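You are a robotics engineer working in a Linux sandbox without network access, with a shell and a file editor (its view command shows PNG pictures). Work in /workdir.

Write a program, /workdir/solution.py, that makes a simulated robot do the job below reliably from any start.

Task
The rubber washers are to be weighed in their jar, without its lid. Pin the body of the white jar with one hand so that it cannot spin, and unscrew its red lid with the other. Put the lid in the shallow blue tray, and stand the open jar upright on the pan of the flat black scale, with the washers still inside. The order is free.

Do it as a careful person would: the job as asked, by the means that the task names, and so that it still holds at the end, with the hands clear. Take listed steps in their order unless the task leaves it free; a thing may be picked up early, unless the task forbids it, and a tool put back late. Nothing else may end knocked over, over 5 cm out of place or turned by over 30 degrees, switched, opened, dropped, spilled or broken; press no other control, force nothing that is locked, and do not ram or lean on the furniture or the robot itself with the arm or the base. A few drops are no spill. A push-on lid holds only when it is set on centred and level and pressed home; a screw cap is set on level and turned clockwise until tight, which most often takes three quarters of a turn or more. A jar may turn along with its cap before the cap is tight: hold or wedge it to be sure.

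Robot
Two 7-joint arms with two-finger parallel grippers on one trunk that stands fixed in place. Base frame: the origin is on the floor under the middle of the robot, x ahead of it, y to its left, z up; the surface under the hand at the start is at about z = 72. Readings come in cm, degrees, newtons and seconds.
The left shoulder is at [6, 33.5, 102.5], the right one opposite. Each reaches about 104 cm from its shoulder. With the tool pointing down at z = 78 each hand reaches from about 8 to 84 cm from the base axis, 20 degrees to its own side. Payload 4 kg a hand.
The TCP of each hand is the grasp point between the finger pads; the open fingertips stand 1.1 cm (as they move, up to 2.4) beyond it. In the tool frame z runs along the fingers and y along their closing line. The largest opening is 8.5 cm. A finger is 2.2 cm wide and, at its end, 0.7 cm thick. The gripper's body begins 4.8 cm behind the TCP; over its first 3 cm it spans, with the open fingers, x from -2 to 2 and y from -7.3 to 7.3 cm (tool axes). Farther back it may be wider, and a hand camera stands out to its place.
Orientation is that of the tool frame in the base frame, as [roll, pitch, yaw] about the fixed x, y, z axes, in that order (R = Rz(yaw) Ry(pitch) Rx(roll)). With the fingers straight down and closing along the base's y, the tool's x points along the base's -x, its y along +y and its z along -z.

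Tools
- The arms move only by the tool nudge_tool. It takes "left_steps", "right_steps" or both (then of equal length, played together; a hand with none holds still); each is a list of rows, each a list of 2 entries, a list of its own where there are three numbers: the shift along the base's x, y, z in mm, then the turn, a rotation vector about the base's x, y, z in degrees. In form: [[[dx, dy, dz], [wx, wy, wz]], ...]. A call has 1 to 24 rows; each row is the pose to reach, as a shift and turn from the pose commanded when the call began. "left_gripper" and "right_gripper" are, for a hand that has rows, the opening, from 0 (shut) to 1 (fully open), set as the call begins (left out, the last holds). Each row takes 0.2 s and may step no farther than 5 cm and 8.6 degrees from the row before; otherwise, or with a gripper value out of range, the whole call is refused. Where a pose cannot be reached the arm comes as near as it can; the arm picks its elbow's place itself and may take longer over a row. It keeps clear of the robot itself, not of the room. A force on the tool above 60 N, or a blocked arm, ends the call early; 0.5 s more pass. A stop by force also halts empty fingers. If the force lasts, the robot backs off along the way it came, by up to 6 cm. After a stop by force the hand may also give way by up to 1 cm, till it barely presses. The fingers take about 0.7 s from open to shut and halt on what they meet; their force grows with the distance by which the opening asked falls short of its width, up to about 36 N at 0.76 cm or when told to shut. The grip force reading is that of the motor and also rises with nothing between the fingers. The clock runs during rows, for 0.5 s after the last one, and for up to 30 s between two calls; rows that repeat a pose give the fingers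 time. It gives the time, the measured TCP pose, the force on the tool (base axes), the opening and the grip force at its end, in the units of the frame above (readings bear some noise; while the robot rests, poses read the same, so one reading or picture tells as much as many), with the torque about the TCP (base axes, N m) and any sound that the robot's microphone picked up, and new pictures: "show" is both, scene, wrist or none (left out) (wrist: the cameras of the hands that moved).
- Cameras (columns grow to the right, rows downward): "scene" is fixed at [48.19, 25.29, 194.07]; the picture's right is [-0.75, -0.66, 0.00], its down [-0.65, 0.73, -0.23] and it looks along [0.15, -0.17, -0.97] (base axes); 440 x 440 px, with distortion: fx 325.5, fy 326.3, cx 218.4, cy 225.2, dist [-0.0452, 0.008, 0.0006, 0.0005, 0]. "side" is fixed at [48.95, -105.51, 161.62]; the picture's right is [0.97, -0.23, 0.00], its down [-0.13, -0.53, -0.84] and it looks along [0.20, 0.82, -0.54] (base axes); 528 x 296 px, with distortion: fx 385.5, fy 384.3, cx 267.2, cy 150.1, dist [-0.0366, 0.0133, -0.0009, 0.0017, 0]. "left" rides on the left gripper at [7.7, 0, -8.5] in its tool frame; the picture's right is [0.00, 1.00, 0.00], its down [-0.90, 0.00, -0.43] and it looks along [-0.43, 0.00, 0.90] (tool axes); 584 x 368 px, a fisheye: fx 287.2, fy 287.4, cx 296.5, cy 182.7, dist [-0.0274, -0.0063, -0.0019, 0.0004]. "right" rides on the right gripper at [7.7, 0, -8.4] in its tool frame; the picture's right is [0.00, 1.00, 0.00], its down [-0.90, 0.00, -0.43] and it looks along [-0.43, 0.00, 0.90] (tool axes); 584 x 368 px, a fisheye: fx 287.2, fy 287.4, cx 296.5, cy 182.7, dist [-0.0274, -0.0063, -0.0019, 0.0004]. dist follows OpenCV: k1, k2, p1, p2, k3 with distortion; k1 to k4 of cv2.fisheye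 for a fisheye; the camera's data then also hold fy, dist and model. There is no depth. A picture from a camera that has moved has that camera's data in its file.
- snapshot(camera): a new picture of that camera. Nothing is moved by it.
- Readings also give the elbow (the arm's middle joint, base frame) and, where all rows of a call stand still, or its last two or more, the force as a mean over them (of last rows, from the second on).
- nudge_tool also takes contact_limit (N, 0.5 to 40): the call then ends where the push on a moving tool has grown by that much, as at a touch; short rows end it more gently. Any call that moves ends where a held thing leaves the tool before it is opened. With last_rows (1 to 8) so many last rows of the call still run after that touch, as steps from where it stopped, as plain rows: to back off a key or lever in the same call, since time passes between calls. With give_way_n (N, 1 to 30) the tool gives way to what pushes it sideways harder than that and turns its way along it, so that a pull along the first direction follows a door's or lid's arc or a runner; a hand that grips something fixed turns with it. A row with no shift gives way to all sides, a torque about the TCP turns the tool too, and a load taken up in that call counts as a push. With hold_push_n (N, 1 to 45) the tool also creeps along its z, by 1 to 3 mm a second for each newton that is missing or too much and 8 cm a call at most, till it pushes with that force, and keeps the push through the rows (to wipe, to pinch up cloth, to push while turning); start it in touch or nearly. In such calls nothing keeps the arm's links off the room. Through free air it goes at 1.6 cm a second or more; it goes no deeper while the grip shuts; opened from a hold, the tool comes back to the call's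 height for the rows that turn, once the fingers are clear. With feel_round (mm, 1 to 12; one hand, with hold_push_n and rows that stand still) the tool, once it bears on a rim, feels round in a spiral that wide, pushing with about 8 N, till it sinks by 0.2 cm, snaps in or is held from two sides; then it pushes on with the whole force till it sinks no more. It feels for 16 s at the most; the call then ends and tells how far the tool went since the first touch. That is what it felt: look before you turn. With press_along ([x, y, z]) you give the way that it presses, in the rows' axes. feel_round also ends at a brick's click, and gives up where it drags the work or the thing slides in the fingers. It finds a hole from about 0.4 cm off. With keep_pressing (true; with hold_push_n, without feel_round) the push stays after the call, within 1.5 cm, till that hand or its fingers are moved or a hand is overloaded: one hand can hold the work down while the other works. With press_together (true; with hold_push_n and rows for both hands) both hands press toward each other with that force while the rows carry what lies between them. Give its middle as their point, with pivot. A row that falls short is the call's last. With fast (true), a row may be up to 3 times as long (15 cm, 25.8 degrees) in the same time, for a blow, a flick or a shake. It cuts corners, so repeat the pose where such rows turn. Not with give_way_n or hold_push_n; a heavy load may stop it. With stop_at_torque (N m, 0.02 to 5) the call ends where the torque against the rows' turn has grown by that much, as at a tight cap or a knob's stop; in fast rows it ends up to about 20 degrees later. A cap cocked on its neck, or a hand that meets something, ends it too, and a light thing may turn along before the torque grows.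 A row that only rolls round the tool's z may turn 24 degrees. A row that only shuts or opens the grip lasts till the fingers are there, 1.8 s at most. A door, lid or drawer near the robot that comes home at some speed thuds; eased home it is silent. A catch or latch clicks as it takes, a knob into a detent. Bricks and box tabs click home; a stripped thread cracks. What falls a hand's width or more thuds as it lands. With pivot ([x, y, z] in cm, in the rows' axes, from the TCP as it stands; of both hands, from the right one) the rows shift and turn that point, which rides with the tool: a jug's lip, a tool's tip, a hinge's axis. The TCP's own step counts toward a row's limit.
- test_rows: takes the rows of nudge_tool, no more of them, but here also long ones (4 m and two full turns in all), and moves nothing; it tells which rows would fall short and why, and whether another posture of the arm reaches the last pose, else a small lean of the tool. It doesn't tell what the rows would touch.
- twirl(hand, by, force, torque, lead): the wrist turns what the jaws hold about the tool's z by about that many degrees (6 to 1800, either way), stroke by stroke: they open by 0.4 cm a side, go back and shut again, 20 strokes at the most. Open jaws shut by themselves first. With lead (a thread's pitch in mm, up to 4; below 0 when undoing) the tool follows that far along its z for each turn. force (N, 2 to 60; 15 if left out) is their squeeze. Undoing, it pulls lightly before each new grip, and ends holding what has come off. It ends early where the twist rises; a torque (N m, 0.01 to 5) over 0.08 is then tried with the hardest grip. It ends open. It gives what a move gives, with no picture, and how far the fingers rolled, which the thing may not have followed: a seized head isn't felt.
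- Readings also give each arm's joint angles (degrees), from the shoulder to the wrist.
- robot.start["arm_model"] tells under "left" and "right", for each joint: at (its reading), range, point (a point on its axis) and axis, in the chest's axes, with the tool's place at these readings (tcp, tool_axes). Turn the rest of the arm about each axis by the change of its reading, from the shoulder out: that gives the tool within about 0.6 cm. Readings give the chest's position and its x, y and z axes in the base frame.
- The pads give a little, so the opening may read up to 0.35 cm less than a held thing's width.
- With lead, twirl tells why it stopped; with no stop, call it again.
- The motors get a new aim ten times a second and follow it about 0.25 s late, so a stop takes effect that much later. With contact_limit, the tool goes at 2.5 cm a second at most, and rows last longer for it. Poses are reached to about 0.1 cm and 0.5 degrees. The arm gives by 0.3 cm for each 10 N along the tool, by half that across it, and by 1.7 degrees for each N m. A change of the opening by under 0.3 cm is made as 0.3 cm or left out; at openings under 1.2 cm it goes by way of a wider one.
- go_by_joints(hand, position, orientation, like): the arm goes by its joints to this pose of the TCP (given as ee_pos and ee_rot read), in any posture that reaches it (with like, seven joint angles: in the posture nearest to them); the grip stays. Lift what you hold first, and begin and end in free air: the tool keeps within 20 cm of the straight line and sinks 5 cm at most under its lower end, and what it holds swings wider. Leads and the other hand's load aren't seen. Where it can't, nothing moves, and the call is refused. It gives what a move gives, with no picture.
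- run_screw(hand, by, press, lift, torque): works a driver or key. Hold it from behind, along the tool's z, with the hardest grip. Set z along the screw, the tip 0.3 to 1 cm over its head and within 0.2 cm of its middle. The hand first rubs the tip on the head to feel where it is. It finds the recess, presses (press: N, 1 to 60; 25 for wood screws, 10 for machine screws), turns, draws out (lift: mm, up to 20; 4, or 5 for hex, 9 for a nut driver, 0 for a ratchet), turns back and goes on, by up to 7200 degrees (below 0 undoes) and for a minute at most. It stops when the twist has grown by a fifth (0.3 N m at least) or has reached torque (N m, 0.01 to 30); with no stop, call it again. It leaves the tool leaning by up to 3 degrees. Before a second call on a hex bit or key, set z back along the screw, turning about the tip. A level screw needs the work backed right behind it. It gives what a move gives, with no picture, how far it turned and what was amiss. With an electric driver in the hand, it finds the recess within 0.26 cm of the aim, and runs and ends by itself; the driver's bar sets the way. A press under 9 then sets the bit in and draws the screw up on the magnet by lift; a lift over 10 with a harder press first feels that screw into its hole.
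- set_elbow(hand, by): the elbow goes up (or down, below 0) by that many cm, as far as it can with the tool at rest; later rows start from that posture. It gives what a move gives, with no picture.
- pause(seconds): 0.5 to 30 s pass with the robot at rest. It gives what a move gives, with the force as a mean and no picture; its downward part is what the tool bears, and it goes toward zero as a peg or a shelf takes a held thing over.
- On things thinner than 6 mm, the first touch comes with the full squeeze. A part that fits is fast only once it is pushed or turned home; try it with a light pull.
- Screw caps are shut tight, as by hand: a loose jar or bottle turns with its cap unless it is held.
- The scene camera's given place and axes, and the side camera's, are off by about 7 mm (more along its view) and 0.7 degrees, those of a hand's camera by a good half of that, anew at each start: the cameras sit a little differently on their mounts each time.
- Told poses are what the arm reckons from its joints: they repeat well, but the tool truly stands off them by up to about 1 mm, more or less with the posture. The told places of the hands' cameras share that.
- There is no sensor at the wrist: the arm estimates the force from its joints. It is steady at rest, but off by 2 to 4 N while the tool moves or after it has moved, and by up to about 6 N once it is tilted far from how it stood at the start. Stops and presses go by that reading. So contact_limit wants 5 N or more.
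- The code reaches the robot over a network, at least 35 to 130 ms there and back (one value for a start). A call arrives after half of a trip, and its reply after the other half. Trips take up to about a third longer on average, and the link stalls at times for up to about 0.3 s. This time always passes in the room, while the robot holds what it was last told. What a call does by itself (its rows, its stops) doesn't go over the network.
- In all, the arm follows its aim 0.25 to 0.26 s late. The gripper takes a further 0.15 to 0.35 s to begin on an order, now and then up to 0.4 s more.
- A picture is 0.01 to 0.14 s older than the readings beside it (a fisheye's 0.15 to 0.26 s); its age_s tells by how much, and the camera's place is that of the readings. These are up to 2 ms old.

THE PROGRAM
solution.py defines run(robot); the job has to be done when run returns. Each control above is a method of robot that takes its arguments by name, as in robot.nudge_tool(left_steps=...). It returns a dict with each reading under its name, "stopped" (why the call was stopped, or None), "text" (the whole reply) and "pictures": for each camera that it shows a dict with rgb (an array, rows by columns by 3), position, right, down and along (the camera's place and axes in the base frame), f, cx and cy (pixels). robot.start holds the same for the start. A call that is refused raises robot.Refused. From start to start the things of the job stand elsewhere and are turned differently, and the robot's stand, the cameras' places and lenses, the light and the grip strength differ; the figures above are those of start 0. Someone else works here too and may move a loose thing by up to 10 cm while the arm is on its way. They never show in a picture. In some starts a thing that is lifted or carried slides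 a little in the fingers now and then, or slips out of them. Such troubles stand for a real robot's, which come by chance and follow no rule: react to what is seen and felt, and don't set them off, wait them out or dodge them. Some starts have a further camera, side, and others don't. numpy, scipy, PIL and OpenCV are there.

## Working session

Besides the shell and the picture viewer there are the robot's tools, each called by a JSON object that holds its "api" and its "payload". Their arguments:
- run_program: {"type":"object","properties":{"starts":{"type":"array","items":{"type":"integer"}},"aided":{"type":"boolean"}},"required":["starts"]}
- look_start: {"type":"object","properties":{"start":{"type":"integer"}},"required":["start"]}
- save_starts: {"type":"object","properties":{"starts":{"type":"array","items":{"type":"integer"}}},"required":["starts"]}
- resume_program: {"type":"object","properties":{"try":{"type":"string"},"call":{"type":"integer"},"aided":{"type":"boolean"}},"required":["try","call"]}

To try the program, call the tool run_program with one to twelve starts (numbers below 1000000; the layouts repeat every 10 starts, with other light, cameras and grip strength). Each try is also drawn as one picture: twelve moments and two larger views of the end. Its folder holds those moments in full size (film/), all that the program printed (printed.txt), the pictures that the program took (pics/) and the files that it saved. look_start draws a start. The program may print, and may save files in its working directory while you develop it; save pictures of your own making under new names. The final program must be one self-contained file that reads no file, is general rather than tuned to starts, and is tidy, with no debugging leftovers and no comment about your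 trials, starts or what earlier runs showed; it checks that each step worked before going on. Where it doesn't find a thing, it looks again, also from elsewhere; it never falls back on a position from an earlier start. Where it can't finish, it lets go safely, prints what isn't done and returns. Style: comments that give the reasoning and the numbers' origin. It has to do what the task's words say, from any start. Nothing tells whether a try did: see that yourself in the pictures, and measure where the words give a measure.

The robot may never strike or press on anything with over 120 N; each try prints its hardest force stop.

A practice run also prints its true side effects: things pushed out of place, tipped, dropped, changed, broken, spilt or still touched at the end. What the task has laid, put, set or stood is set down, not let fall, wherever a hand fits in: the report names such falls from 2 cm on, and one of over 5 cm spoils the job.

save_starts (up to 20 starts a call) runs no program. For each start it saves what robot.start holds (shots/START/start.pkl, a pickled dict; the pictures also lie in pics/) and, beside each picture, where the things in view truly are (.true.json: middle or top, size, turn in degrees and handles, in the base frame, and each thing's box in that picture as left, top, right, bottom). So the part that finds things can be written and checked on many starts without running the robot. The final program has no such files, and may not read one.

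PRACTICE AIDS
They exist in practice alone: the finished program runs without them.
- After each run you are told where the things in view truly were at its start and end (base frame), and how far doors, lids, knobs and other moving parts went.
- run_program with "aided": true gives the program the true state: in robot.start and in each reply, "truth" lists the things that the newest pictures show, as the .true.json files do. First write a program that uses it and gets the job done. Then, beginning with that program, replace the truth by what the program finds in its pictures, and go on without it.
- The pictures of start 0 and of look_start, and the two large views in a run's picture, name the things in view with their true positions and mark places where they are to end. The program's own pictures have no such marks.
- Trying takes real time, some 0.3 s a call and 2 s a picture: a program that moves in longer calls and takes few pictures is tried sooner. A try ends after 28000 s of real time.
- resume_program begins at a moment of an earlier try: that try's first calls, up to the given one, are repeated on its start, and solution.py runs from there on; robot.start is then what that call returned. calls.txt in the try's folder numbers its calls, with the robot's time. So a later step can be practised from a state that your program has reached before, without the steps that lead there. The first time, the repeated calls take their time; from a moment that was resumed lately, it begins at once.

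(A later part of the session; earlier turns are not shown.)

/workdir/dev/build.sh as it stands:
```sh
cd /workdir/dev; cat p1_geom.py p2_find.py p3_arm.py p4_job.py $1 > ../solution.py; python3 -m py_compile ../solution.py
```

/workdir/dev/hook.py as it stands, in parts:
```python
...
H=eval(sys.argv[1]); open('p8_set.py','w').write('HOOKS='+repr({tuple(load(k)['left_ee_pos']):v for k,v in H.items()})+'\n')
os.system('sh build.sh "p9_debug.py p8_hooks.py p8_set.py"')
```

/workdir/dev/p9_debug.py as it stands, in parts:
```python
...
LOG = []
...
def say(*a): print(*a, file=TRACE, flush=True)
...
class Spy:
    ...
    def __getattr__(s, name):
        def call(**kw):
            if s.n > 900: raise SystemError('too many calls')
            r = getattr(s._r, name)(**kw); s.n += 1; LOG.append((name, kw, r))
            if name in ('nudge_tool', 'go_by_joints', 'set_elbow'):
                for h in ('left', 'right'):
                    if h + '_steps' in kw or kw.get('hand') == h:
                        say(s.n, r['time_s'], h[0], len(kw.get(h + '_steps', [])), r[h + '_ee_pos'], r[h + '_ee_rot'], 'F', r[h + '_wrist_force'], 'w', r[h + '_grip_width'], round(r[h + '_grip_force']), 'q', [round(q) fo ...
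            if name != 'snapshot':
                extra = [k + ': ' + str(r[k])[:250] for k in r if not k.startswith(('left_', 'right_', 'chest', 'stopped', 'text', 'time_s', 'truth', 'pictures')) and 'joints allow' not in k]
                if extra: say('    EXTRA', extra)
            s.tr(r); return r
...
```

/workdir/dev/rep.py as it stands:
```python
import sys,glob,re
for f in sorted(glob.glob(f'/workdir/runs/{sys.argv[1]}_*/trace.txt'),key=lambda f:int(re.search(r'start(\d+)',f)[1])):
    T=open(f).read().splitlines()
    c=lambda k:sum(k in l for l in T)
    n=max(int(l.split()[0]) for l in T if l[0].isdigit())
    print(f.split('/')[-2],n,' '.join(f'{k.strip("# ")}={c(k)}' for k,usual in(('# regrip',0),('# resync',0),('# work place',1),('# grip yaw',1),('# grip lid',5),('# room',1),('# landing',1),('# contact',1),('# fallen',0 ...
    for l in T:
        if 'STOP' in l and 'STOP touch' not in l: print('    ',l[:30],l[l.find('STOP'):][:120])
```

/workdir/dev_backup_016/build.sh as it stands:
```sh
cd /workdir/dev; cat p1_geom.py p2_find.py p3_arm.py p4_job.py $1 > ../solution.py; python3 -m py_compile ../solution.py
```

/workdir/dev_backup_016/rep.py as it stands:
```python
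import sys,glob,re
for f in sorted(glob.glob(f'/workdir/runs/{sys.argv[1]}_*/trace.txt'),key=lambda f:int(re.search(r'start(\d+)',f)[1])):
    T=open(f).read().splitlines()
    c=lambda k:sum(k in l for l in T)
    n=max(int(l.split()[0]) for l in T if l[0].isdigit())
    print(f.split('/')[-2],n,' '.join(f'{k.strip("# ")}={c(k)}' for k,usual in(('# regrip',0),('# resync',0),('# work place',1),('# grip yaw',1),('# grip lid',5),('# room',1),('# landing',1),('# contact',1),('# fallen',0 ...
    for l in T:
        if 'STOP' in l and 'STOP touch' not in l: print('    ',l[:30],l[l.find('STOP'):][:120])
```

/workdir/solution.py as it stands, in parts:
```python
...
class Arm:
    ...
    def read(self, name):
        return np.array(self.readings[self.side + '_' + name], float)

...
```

```bash
cd /workdir/runs; for d in 023_start*; do echo "$d $(awk '{printf "%s", ($4=="nudge_tool"?"n":$4=="pause"?".":$4=="snapshot"?"S":"J")}' $d/calls.txt)"; done; cd ../dev; python3 rep.py 018
```

```text
023_start50 nn.SJnn.Sn.Sn.Snnnnnn.Snnnnn.Sn.Sn.Snnnn.nnnn.Snnnn.nnnn.Snnnn.nnnn.Snnnn.nnnn.Snnn.n.nn.Snnnnnn.Snnn.S.Snnn.Sn.Snnnnnnnn.S.S
023_start51 nn.SnJnn.Sn.Sn.Sn.Sn.Sn.Snnnn.nnnn.Snnnn.nnnn.Snnnn.nnnn.Snnnn.nnnn.Snnn.n.nn.Snnnnnn.Snnn.S.Snnn.Sn.Snnnnnnnn.S.S
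023_start52 nn.SnJn.Sn.Sn.Snnnnnn.Sn.Sn.Snnnn.nnnn.Snnnn.nnnn.Snnnn.nnnn.Snnnn.nnnn.Snnn.n.nn.Snnnnnn.Snnn.S.Snnn.Sn.Snnnnnnnn.S.S
023_start53 nn.SnJnn.Sn.Sn.Snnnnnn.Snnnnn.Snnn.Sn.Sn.Sn.Snnnnnn.Sn.Sn.Snnnn.nnnn.Snnnn.nnnn.Snnnn.nnnn.Snnnn.nnnn.Snnn.n.nn.Snnnnnn.Snnn.S.Snnn.Sn.Snnnnnnnn.S.S
023_start54 nn.SJnn.Sn.Sn.Snnnnnn.Sn.Sn.Snnnn.nnnn.Snnnn.nnnn.Snnnn.nnnn.Snnnn.nnnn.Snnn.n.nn.Snnnnnn.Snnn.S.Snnn.Sn.Snnnnnnnn.S.S
023_start55 nn.Sn.Snnnn.Sn.Sn.Snnnnnn.Sn.Sn.Snnnn.nnnn.Snnnn.nnnn.Snnnn.nnnn.Snnnn.nnnn.Snnn.n.nn.Snnnnnn.Snnn.S.Snnn.Snn.Snnnnnnnn.S.S
023_start56 nn.SJnn.Sn.Sn.Snnnnnn.Sn.Sn.Snnnn.nnnn.Snnnn.nnnn.Snnnn.nnnn.Snnnn.nnnn.Snnn.n.nn.Snnn.S.Snnn.Sn.Snnnnnnnn.S.Sn.Snn.Snnnn.Snnnnnn.Snnn.Sn.S.S
023_start57 nn.SJnn.Sn.Sn.Snnnnnn.Sn.Sn.Snnnn.nnnn.Snnnn.nnnn.Snnnn.nnnn.Snnnn.nnnn.Snnn.n.nn.Snnnnnn.Snnn.S.Snnn.Sn.Snnnnnnnn.S.S
023_start58 nn.SJnn.Sn.Sn.Snnnnnn.Snnnnnn.Sn.Sn.Snnnn.nnnn.Snnnn.nnnn.Snnnn.nnnn.Snnnn.nnnn.Snnn.n.nn.Snnnnnn.Snnn.S.Snnn.Sn.Snnnnnnnnn.S.S
023_start59 nn.SnJnn.Sn.Sn.Snnnnnn.S.Snnnnn.Snnn.Sn.Sn.Sn.Snnnnnn.Sn.Sn.Snnnn.nnnn.Snnnn.nnnn.Snnnn.nnnn.Snnnn.nnnn.Snnn.n.nn.Snnnnnn.Snnn.S.Snnn.Sn.Snnnnnnnn.S.S
023_start62 nn.SnJn.Sn.Sn.Snnnnnn.Sn.Sn.Snnnn.nnnn.Snnnn.nnnn.Snnnn.nnnn.Snnnn.nnnn.Snnn.n.nn.Snnnnnn.Snnn.S.Snnn.Sn.Snnnnnnnn.S.S
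023_start63 nn.SnJn.Sn.Sn.Snnnnnn.Sn.Sn.Snnnn.nnnn.Snnnn.nnnn.Snnn.nnnnn.Sn.Snnnn.nnnn.Snnnn.nnnn.Snnn.n.nn.Snnnnnn.Snnn.S.Snnn.Sn.Snnnnnnnn.S.S
018_start40 115  ['True [-0.07, 0.24, 7.85]'] OK
018_start41 110  ['False [-0.2, 0.15, 7.92]'] OK
018_start42 124 work place=3 ['True [-0.02, -0.07, 8.0]'] OK
018_start43 156 regrip=1 resync=4 work place=3 grip yaw=3 EXTRA=8 ['True [0.03, 0.01, 7.82]'] OK
018_start44 115  ['True [-0.06, -0.12, 8.08]'] OK
018_start45 115  ['True [-0.26, -0.26, 8.1]'] OK
018_start46 115  ['True [-0.43, 0.14, 7.95]'] OK
018_start47 115  ['True [-0.03, 0.12, 7.88]'] OK
018_start48 115  ['True [0.13, -0.17, 8.02]'] OK
018_start49 115  ['False [0.03, 0.13, 7.87]'] OK
```

```bash
cd /workdir/runs; python3 - <<'EOF'
import cv2, numpy as np
rows=[]
for k in (53,55,56):
    im=cv2.imread(f'023_start{k}/film.png')
    cells=[im[200*r:200*r+200, 320*c:320*c+260] for r in range(3) for c in range(4)]
    block=np.vstack([np.hstack(cells[:6]),np.hstack(cells[6:])]).copy()
    cv2.putText(block,f'#{k}',(2,60),0,0.7,(0,255,255),2); rows.append(block)
cv2.imwrite('/tmp/films.png',np.vstack(rows))
EOF
```

```text
(no output)
```

View /tmp/films.png

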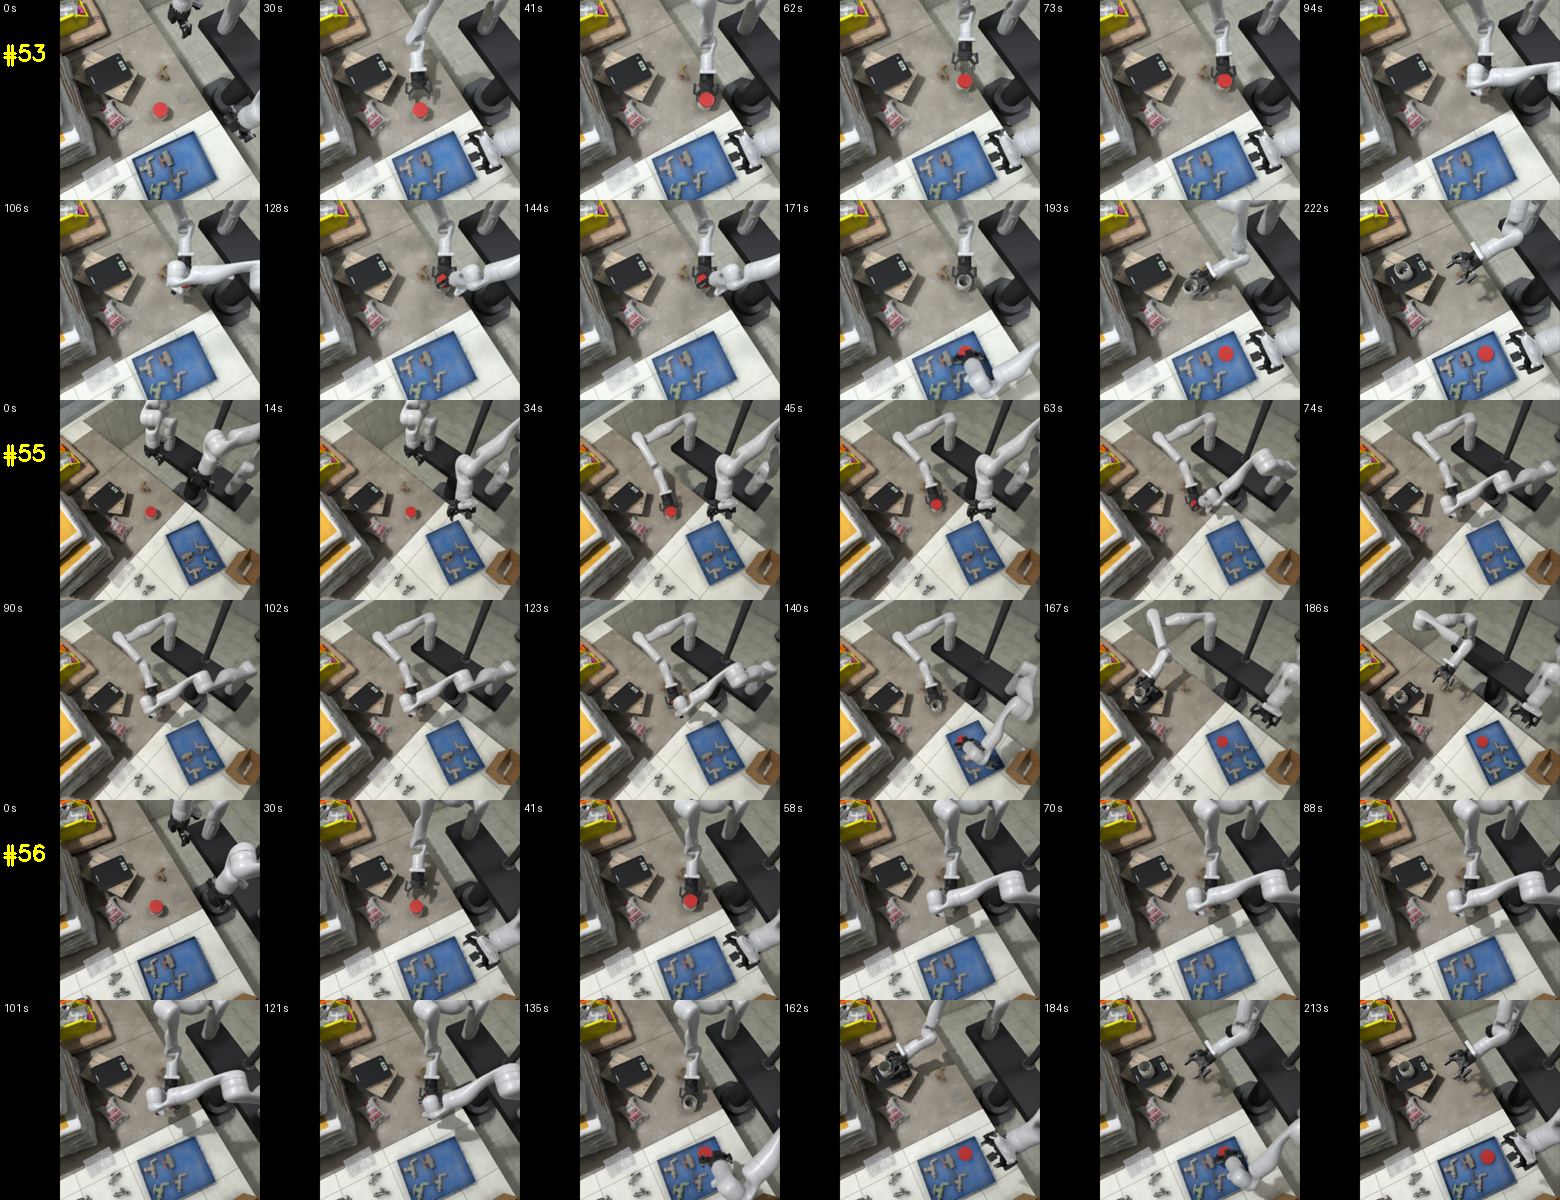

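```bash
cd /workdir; cp solution.py dev/final_023.py; cd dev; python3 - <<'EOF'
p='p9_debug.py'; s=open(p).read()
s=s.replace("            r = getattr(s._r, name)(**kw); s.n += 1; LOG.append((name, kw, r))","""            try: r = getattr(s._r, name)(**kw)
            except s.Refused as e:
                say('    REFUSED', name, str(e)[:600]); raise
            s.n += 1; LOG.append((name, kw, r))""")
open(p,'w').write(s)
EOF
sh build.sh p9_debug.py; grep -c REFUSED ../solution.py
```

```text
1
```

{"api": "run_program", "payload": {"starts": [55,56,53,59], "aided": true}}

```text
start 55: the program ran to its end; ended at 203 s after 140 calls; force stops 0; side effects: none; picture: runs/024_start55/film.png
truly, at the start (base frame, cm): washer jar middle [64.0, 0.0, 76.0], turned -70.0 degrees; washer jar lid middle [64.0, 0.0, 79.5], turned -70.0 degrees; stock tray middle [63.2, 40.2, 73.7], turned -113.0 degrees; kitchen scale pan top [80.8, -31.0, 83.8], turned -90.0 degrees; brass tap middle [49.3, -20.2, 73.4], turned -91.0 degrees; brass tap handle middle [53.4, -20.1, 73.0], turned to 0.0 degrees (shut 0.0, open 90.0); kitchen scale tare button middle [70.4, -36.5, 83.9], slid to -0.0 (shut 0.0, open 0.2)
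truly, at the end (base frame, cm): washer jar middle [80.3, -30.8, 87.8], turned -126.0 degrees; washer jar lid middle [63.7, 30.3, 73.1], turned -149.0 degrees; stock tray middle [63.2, 40.2, 73.7], turned -113.0 degrees; kitchen scale pan top [80.8, -31.0, 83.8], turned -90.0 degrees; brass tap handle middle [53.4, -20.1, 73.0], turned to 0.0 degrees (shut 0.0, open 90.0); brass tap middle [49.3, -20.2, 73.4], turned -91.0 degrees; kitchen scale tare button middle [70.4, -36.5, 83.9], slid to -0.0 (shut 0.0, open 0.2); kitchen scale middle [79.0, -31.0, 82.9], turned -90.0 degrees; wooden footstool middle [80.8, -31.5, 77.0], turned -55.0 degrees; black-lever tap middle [57.2, 42.3, 73.6], turned -49.0 degrees; white cement pack middle [88.8, -10.5, 75.0]; black-lever tap handle middle [61.6, 43.7, 73.2], turned to 0.0 degrees (shut 0.0, open 90.0); ball valve middle [69.4, 38.7, 74.1], turned -22.0 degrees; tee-handled tap middle [61.4, 52.7, 73.8], turned -58.0 degrees; ball valve handle middle [70.5, 41.5, 73.3], turned to -0.0 degrees (shut 0.0, open 90.0); tee-handled tap handle middle [64.8, 55.0, 73.5], turned to 0.0 degrees (shut 0.0, open 90.0)
truly, parts that move: brass tap handle turns from 0 (shut) to 90 (open) degrees: 0 at the start, 0 to 0 on the way, 0 at the end; kitchen scale tare button slides from 0 (shut) to 2 (open) mm: -0 at the start, -0 to -0 on the way, -0 at the end; black-lever tap handle turns from 0 (shut) to 90 (open) degrees: 0 at the start, 0 to 0 on the way, 0 at the end; ball valve handle turns from 0 (shut) to 90 (open) degrees: 0 at the start, 0 to 0 on the way, -0 at the end; tee-handled tap handle turns from 0 (shut) to 90 (open) degrees: 0 at the start, 0 to 0 on the way, 0 at the end; round-knob tap handle turns from 0 (shut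) to 90 (open) degrees: 0 at the start, 0 to 0 on the way, 0 at the end
The lid lies in the tray, and the open jar stands on the scale.

start 56: the program ran to its end; ended at 201 s after 135 calls; force stops 0; side effects: none; picture: runs/024_start56/film.png
truly, at the start (base frame, cm): washer jar middle [64.0, 0.0, 76.0], turned -70.0 degrees; washer jar lid middle [64.0, 0.0, 79.5], turned -70.0 degrees; stock tray middle [70.4, 36.8, 73.7], turned 175.0 degrees; kitchen scale pan top [80.8, -31.0, 83.8], turned -90.0 degrees; brass tap middle [49.3, -20.2, 73.4], turned -91.0 degrees; brass tap handle middle [53.4, -20.1, 73.0], turned to 0.0 degrees (shut 0.0, open 90.0); kitchen scale tare button middle [70.4, -36.5, 83.9], slid to -0.0 (shut 0.0, open 0.2)
truly, at the end (base frame, cm): washer jar middle [80.3, -31.1, 87.8], turned -127.0 degrees; washer jar lid middle [60.8, 33.5, 73.1], turned -137.0 degrees; stock tray middle [70.4, 36.8, 73.7], turned 175.0 degrees; kitchen scale pan top [80.8, -31.0, 83.8], turned -90.0 degrees; brass tap handle middle [53.4, -20.1, 73.0], turned to 0.0 degrees (shut 0.0, open 90.0); brass tap middle [49.3, -20.2, 73.4], turned -91.0 degrees; kitchen scale tare button middle [70.4, -36.5, 83.9], slid to -0.0 (shut 0.0, open 0.2); kitchen scale middle [79.0, -31.0, 82.9], turned -90.0 degrees; wooden footstool middle [80.8, -31.5, 77.0], turned -55.0 degrees; white cement pack middle [88.8, -10.5, 75.0]; ball valve middle [70.9, 30.5, 74.1], turned -94.0 degrees; black-lever tap middle [70.5, 43.2, 73.6], turned -121.0 degrees; black-lever tap handle middle [73.3, 39.4, 73.2], turned to 0.0 degrees (shut 0.0, open 90.0); ball valve handle middle [74.0, 30.3, 73.3], turned to -0.0 degrees (shut 0.0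, open 90.0); round-knob tap middle [80.6, 29.7, 73.7], turned -103.0 degrees; tee-handled tap middle [81.7, 42.4, 73.8], turned -130.0 degrees
truly, parts that move: brass tap handle turns from 0 (shut) to 90 (open) degrees: 0 at the start, 0 to 0 on the way, 0 at the end; kitchen scale tare button slides from 0 (shut) to 2 (open) mm: -0 at the start, -0 to -0 on the way, -0 at the end; black-lever tap handle turns from 0 (shut) to 90 (open) degrees: 0 at the start, 0 to 0 on the way, 0 at the end; ball valve handle turns from 0 (shut) to 90 (open) degrees: 0 at the start, 0 to 0 on the way, -0 at the end; round-knob tap handle turns from 0 (shut) to 90 (open) degrees: 0 at the start, 0 to 0 on the way, 0 at the end; tee-handled tap handle turns from 0 (shut) to 90 (open) degrees: 0 at the start, 0 to 0 on the way, 0 at the end
The lid lies in the tray, and the open jar stands on the scale.

start 53: the program ran to its end; ended at 239 s after 158 calls; force stops 0; side effects: none; picture: runs/024_start53/film.png
truly, at the start (base frame, cm): washer jar middle [69.0, -5.0, 76.0], turned -70.0 degrees; washer jar lid middle [69.0, -5.0, 79.5], turned -70.0 degrees; stock tray middle [77.5, 24.5, 73.7], turned 175.0 degrees; kitchen scale pan top [85.8, -36.0, 83.8], turned -90.0 degrees; brass tap middle [54.3, -25.2, 73.4], turned -91.0 degrees; brass tap handle middle [58.4, -25.1, 73.0], turned to 0.0 degrees (shut 0.0, open 90.0); kitchen scale tare button middle [75.4, -41.5, 83.9], slid to -0.0 (shut 0.0, open 0.2); ball valve middle [78.0, 18.2, 74.1], turned -94.0 degrees; black-lever tap middle [77.7, 30.9, 73.6], turned -122.0 degrees; ball valve handle middle [81.0, 18.0, 73.3], turned to 0.0 degrees (shut 0.0, open 90.0); black-lever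 tap handle middle [80.4, 27.1, 73.2], turned to 0.0 degrees (shut 0.0, open 90.0); kitchen scale middle [84.0, -36.0, 82.9], turned -90.0 degrees
truly, at the end (base frame, cm): washer jar middle [85.2, -35.4, 87.8], turned -131.0 degrees; washer jar lid middle [68.1, 21.0, 73.1], turned -137.0 degrees; stock tray middle [77.5, 24.5, 73.7], turned 175.0 degrees; kitchen scale pan top [85.8, -36.0, 83.8], turned -90.0 degrees; brass tap handle middle [58.4, -25.1, 73.0], turned to 0.0 degrees (shut 0.0, open 90.0); brass tap middle [54.3, -25.2, 73.4], turned -91.0 degrees; kitchen scale tare button middle [75.4, -41.5, 83.9], slid to -0.0 (shut 0.0, open 0.2); rubber washer middle [84.0, -36.8, 84.3], turned -130.0 degrees; kitchen scale middle [84.0, -36.0, 82.9], turned -90.0 degrees; rubber washer middle [86.6, -36.6, 84.3], turned -130.0 degrees; wooden footstool middle [85.8, -36.5, 77.0], turned -55.0 degrees; white cement pack middle [93.8, -15.5, 75.0]; ball valve middle [78.0, 18.2, 74.1], turned -94.0 degrees; black-lever tap middle [77.7, 30.9, 73.6], turned -122.0 degrees; black-lever tap handle middle [80.4, 27.1, 73.2], turned to 0.0 degrees (shut 0.0, open 90.0); ball valve handle middle [81.0, 18.0, 73.3], turned to -0.0 degrees (shut 0.0, open 90.0)
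truly, parts that move: brass tap handle turns from 0 (shut) to 90 (open) degrees: 0 at the start, 0 to 0 on the way, 0 at the end; kitchen scale tare button slides from 0 (shut) to 2 (open) mm: -0 at the start, -0 to -0 on the way, -0 at the end; ball valve handle turns from 0 (shut) to 90 (open) degrees: 0 at the start, 0 to 0 on the way, -0 at the end; black-lever tap handle turns from 0 (shut) to 90 (open) degrees: 0 at the start, 0 to 0 on the way, 0 at the end; tee-handled tap handle turns from 0 (shut) to 90 (open) degrees: 0 at the start, 0 to 0 on the way, 0 at the end; round-knob tap handle turns from 0 (shut) to 90 (open) degrees: 0 at the start, 0 to 0 on the way, 0 at the end; angle valve handle turns from 0 (shut) to 90 (open) degrees: 0 at the start, 0 to 0 on the way, 0 at the end; angle valve handle turns from 0 (shut) to 90 (open) degrees: 0 at the start, 0 to 0 on the way, 0 at the end
The lid lies in the tray, and the open jar stands on the scale.

start 59: the program ran to its end; ended at 196 s after 128 calls; force stops 0; side effects: none; picture: runs/024_start59/film.png
truly, at the start (base frame, cm): washer jar middle [64.0, 0.0, 76.0], turned -70.0 degrees; washer jar lid middle [64.0, 0.0, 79.5], turned -70.0 degrees; stock tray middle [70.9, 28.6, 73.7], turned 85.0 degrees; kitchen scale pan top [80.8, -31.0, 83.8], turned -90.0 degrees; kitchen scale tare button middle [70.4, -36.5, 83.9], slid to -0.0 (shut 0.0, open 0.2); brass tap middle [49.3, -20.2, 73.4], turned -91.0 degrees; brass tap handle middle [53.4, -20.1, 73.0], turned to 0.0 degrees (shut 0.0, open 90.0); kitchen scale middle [79.0, -31.0, 82.9], turned -90.0 degrees; round-knob tap handle middle [62.9, 14.2, 73.7], turned to 0.0 degrees (shut 0.0, open 90.0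); round-knob tap middle [63.7, 18.4, 73.7], turned 167.0 degrees; wooden footstool middle [80.8, -31.5, 77.0], turned -55.0 degrees; ball valve middle [64.6, 28.1, 74.1], turned 176.0 degrees; ball valve handle middle [64.4, 25.1, 73.3], turned to 0.0 degrees (shut 0.0, open 90.0)
truly, at the end (base frame, cm): washer jar middle [80.7, -30.5, 87.8], turned -128.0 degrees; washer jar lid middle [68.0, 38.9, 73.1], turned -117.0 degrees; stock tray middle [70.9, 28.6, 73.7], turned 85.0 degrees; kitchen scale pan top [80.8, -31.0, 83.8], turned -90.0 degrees; brass tap handle middle [53.4, -20.1, 73.0], turned to 0.0 degrees (shut 0.0, open 90.0); brass tap middle [49.3, -20.2, 73.4], turned -91.0 degrees; kitchen scale tare button middle [70.4, -36.5, 83.9], slid to -0.0 (shut 0.0, open 0.2); kitchen scale middle [79.0, -31.0, 82.9], turned -90.0 degrees; rubber washer middle [79.6, -32.0, 84.3], turned -127.0 degrees; wooden footstool middle [80.8, -31.5, 77.0], turned -55.0 degrees; ball valve middle [64.6, 28.1, 74.1], turned 176.0 degrees; ball valve handle middle [64.4, 25.1, 73.3], turned to 0.0 degrees (shut 0.0, open 90.0); round-knob tap handle middle [62.9, 14.2, 73.7], turned to 0.0 degrees (shut 0.0, open 90.0); white cement pack middle [88.8, -10.5, 75.0]; round-knob tap middle [63.7, 18.4, 73.7], turned 167.0 degrees; black-lever tap handle middle [73.5, 25.7, 73.2], turned to 0.0 degrees (shut 0.0, open 90.0)
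truly, parts that move: kitchen scale tare button slides from 0 (shut) to 2 (open) mm: -0 at the start, -0 to -0 on the way, -0 at the end; brass tap handle turns from 0 (shut) to 90 (open) degrees: 0 at the start, 0 to 0 on the way, 0 at the end; round-knob tap handle turns from 0 (shut) to 90 (open) degrees: 0 at the start, 0 to 0 on the way, 0 at the end; ball valve handle turns from 0 (shut) to 90 (open) degrees: 0 at the start, 0 to 0 on the way, 0 at the end; black-lever tap handle turns from 0 (shut) to 90 (open) degrees: 0 at the start, 0 to 0 on the way, 0 at the end; tee-handled tap handle turns from 0 (shut) to 90 (open) degrees: 0 at the start, 0 to 0 on the way, 0 at the end
The lid lies in the tray, and the open jar stands on the scale.
```

```bash
cd /workdir; cp dev/final_023.py solution.py; cd dev; python3 rep.py 024; grep -h -B4 -A6 REFUSED ../runs/024_start55/trace.txt | cut -c1-520 | head -30; for k in 55 53 59; do echo == $k; grep -E "TRUE washer jar \[|pinned|work place|regrip|grip yaw" ../runs/024_start$k/trace.txt | cut -c1-80 | head -22; done; echo == 56; awk '/lid place/{f=1} f' ../runs/024_start56/trace.txt | grep -E "lid|^[0-9]+ [0-9.]+ l" | cut -c1-125 | head -14; grep -B9 -m1 "lid place" ../runs/024_start56/trace.txt | cut -c1-125
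```

```text
024_start53 154 regrip=1 work place=5 grip yaw=2 EXTRA=0 ['True [-0.47, 0.13, 7.9]'] OK
024_start55 135 regrip=1 work place=2 grip yaw=2 room=2 EXTRA=0 ['True [-0.42, -0.24, 7.99]'] OK
024_start56 131 regrip=1 work place=2 grip yaw=2 EXTRA=0 ['True [-0.37, -0.32, 7.99]'] OK
024_start59 124 work place=3 EXTRA=0 ['True [0.02, 0.01, 7.87]'] OK
5 13.3 l 7 [55.32, 30.18, 108.31] [179.9, -25.0, 51.9] F [0.9, -0.1, -0.1] w 8.51 0 q [19, 17, 2, 84, 24, 70, -75] 
  # tray [63.19, 40.47, 75.5, 66.97] 0.85 0.99
  # room 8.39
8 15.5 r 1 [43.57, -14.71, 108.03] [180.0, 0.0, -180.0] F [-0.2, -0.4, 0.4] w 8.51 0 q [-3, 19, -41, 82, 12, 84, 142] 
    REFUSED go_by_joints it found no way there; nothing moved
  # swing refused
  # grip yaw 60.00
9 19.8 r 18 [43.6, -14.67, 107.99] [180.0, 0.2, 59.8] F [0.4, -1.7, 0.7] w 8.51 0 q [13, 16, -18, 82, 5, 83, 29] 
10 22.4 r 10 [59.13, -8.28, 94.39] [-179.8, -68.2, 59.9] F [-0.9, -2.5, 1.5] w 8.51 0 q [-43, 72, -77, 116, -28, -9, 104] 
      TRUE wooden footstool [80.8, -31.5, 77.0] -55.0 0
      TRUE white cement pack [88.8, -10.5, 75.0] None None
== 55
      TRUE washer jar [64.0, 0.0, 76.0] -70.0 0
  # grip yaw 60.00
  # work place [55.05, 1.08, 80.39]
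      TRUE washer jar [64.0, 0.0, 76.1] -70.0 1
      TRUE washer jar [54.8, 0.6, 76.0] -69.0 0
  # pinned [54.79, 0.61, 80.4] [0.01, -0.01, 1.0] 0.94
  # regrip
  # grip yaw 60.00
  # work place [54.81, 0.68, 80.39]
  # pinned [54.77, 0.64, 80.35] [0.0, -0.01, 1.0] 0.97
      TRUE washer jar [54.7, 0.7, 76.3] -68.0 0
      TRUE washer jar [54.8, 0.6, 76.0] -68.0 0
      TRUE washer jar [54.8, 0.7, 76.3] -68.0 0
      TRUE washer jar [54.8, 0.6, 76.0] -68.0 0
      TRUE washer jar [54.8, 0.7, 76.3] -68.0 0
      TRUE washer jar [54.8, 0.6, 76.0] -68.0 0
      TRUE washer jar [54.8, 0.7, 80.5] -68.0 0
      TRUE washer jar [60.4, -13.2, 80.4] -126.0 4
      TRUE washer jar [60.4, -13.2, 89.6] -126.0 4
      TRUE washer jar [80.4, -30.9, 89.9] -126.0 4
      TRUE washer jar [80.4, -30.9, 88.6] -126.0 4
      TRUE washer jar [80.5, -30.9, 88.0] -126.0 4
== 53
      TRUE washer jar [69.0, -5.0, 76.0] -70.0 0
  # grip yaw 65.00
  # work place [50.96, -9.92, 80.47]
      TRUE washer jar [69.0, -5.0, 77.2] -70.0 0
      TRUE washer jar [51.0, -10.0, 76.4] -74.0 1
      TRUE washer jar [50.9, -9.9, 76.4] -74.0 0
      TRUE washer jar [51.0, -10.0, 76.4] -74.0 1
      TRUE washer jar [50.9, -10.0, 76.8] -74.0 0
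  # pinned [51.01, -9.96, 81.35] [0.01, -0.01, 1.0] 0.99
  # work place [49.01, -11.96, 81.35]
      TRUE washer jar [51.0, -10.0, 78.1] -74.0 0
      TRUE washer jar [48.9, -12.0, 78.1] -71.0 1
      TRUE washer jar [49.0, -12.0, 76.4] -71.0 1
  # pinned [49.0, -12.04, 80.9] [0.01, -0.01, 1.0] 0.99
  # work place [53.0, -4.04, 80.9]
      TRUE washer jar [48.9, -12.1, 77.5] -71.0 1
      TRUE washer jar [53.0, -4.1, 77.6] -71.0 1
      TRUE washer jar [53.0, -4.1, 76.6] -71.0 1
  # pinned [53.04, -4.15, 81.0] [0.01, -0.01, 1.0] 0.96
  # work place [50.04, 22.85, 81.0]
      TRUE washer jar [53.0, -4.1, 77.7] -71.0 1
      TRUE washer jar [50.0, 22.8, 77.6] -71.0 1
== 59
      TRUE washer jar [64.0, 0.0, 76.0] -70.0 0
  # grip yaw 60.00
  # work place [52.98, -0.97, 80.39]
      TRUE washer jar [64.0, 0.1, 77.2] -70.0 0
      TRUE washer jar [53.0, -0.9, 77.2] -70.0 0
      TRUE washer jar [53.1, -0.9, 76.5] -70.0 0
  # pinned [52.98, -0.97, 80.88] [-0.0, -0.0, 1.0] 0.97
  # work place [52.98, -0.97, 80.88]
  # pinned [52.98, -0.97, 80.88] [-0.0, -0.0, 1.0] 0.97
  # work place [49.98, -8.97, 80.88]
      TRUE washer jar [53.0, -1.0, 77.7] -70.0 0
      TRUE washer jar [50.0, -9.0, 77.7] -70.0 0
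      TRUE washer jar [50.0, -8.9, 76.0] -70.0 0
  # pinned [49.97, -8.88, 80.4] [-0.0, -0.0, 1.0] 0.99
      TRUE washer jar [50.0, -8.9, 76.3] -70.0 0
      TRUE washer jar [50.0, -9.0, 76.1] -70.0 0
      TRUE washer jar [50.0, -9.0, 76.3] -70.0 0
      TRUE washer jar [50.0, -8.9, 76.0] -70.0 0
      TRUE washer jar [50.0, -8.9, 76.3] -70.0 0
      TRUE washer jar [50.0, -9.0, 76.0] -70.0 0
      TRUE washer jar [50.0, -9.0, 80.5] -70.0 0
      TRUE washer jar [61.2, -14.1, 80.4] -128.0 0
== 56
  # lid place [60.8, 33.29, 73.85]
98 147.6 l 12 [60.83, 33.29, 79.54] [179.7, 25.2, 69.4] F [0.8, -0.5, 1.3] w 7.88 40 q [-9, 56, 7, 69, -28, 72, -43] 
      TRUE washer jar lid [60.9, 33.5, 79.4] -137.0 3
101 151.4 l 10 [60.83, 33.29, 74.67] [179.8, 25.2, 69.9] F [0.2, -0.2, 0.6] w 7.88 39 q [-9, 61, 7, 70, -29, 67, -41] 
      TRUE washer jar lid [60.8, 33.5, 74.5] -137.0 3
102 153.7 l 16 [60.8, 33.31, 74.08] [179.8, 25.1, 69.9] F [0.9, -0.4, 3.1] w 7.88 39 q [-9, 61, 7, 70, -29, 66, -41] STOP tou
      TRUE washer jar lid [60.8, 33.5, 74.0] -137.0 3
103 155.2 l 11 [60.79, 33.31, 74.08] [179.8, 25.1, 69.9] F [0.9, -0.5, 3.0] w 7.88 39 q [-9, 61, 7, 70, -29, 66, -41] STOP to
104 156.0 l 1 [60.79, 33.31, 74.08] [179.8, 25.1, 69.9] F [0.8, -0.5, 2.9] w 7.88 39 q [-9, 61, 7, 70, -29, 66, -41] 
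105 157.0 l 1 [60.79, 33.31, 74.07] [179.8, 25.1, 69.9] F [0.9, -0.4, 2.5] w 8.51 0 q [-9, 61, 7, 70, -29, 66, -41] 
      TRUE washer jar lid [60.8, 33.5, 73.1] -137.0 0
106 158.9 l 7 [60.77, 33.27, 81.09] [179.8, 25.1, 69.9] F [0.1, 0.3, 0.2] w 8.51 0 q [-9, 55, 7, 69, -28, 73, -44] 
  # lid [60.89, 33.57, 73.96] 0.98 0.93
109 161.0 l 1 [60.77, 33.28, 81.06] [179.8, 25.1, 69.9] F [0.1, 0.4, 0.2] w 8.51 0 q [-9, 55, 7, 69, -28, 73, -44] 
92 136.9 l 1 [55.0, 1.08, 80.08] [-179.9, 25.1, 59.9] F [-0.8, 0.9, 1.1] w 7.92 41 q [21, 54, 2, 73, -30, 61, -63] 
93 137.9 l 2 [55.0, 1.07, 80.77] [179.8, 25.0, 59.8] F [0.2, -0.7, 0.6] w 7.92 41 q [21, 54, 2, 73, -30, 62, -64] 
      TRUE washer jar lid [55.0, 1.1, 80.5] -149.0 0
  # pull 0.00
95 141.3 l 9 [54.99, 1.11, 83.03] [179.9, 25.1, 59.8] F [0.8, 0.2, -0.3] w 7.88 39 q [21, 52, 2, 72, -29, 64, -65] 
      TRUE washer jar lid [55.1, 1.3, 82.9] -147.0 3
  # pull 0.00
97 144.6 l 8 [60.49, 10.58, 82.98] [179.9, 25.1, 59.9] F [-0.9, 0.0, 1.3] w 7.88 39 q [12, 55, 3, 64, -27, 72, -58] 
      TRUE washer jar lid [60.5, 10.8, 82.8] -147.0 3
  # lid place [60.8, 33.29, 73.85]
```

```bash
cd /workdir && cmp solution.py dev/final_023.py && echo same && wc -l solution.py && python3 -m py_compile solution.py && echo compiled && ls runs | tail -30 && for d in runs/023_start*; do cmp $d/solution.py solution.py && echo "$d identical"; done
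```

```text
same
1216 solution.py
compiled
019_start13
020_start12
020_start13
020_start14
020_start23
021_start30
021_start31
021_start32
021_start33
021_start35
022_start31
022_start32
022_start35
022_start36
023_start50
023_start51
023_start52
023_start53
023_start54
023_start55
023_start56
023_start57
023_start58
023_start59
023_start62
023_start63
024_start53
024_start55
024_start56
024_start59
runs/023_start50 identical
runs/023_start51 identical
runs/023_start52 identical
runs/023_start53 identical
runs/023_start54 identical
runs/023_start55 identical
runs/023_start56 identical
runs/023_start57 identical
runs/023_start58 identical
runs/023_start59 identical
runs/023_start62 identical
runs/023_start63 identical
```

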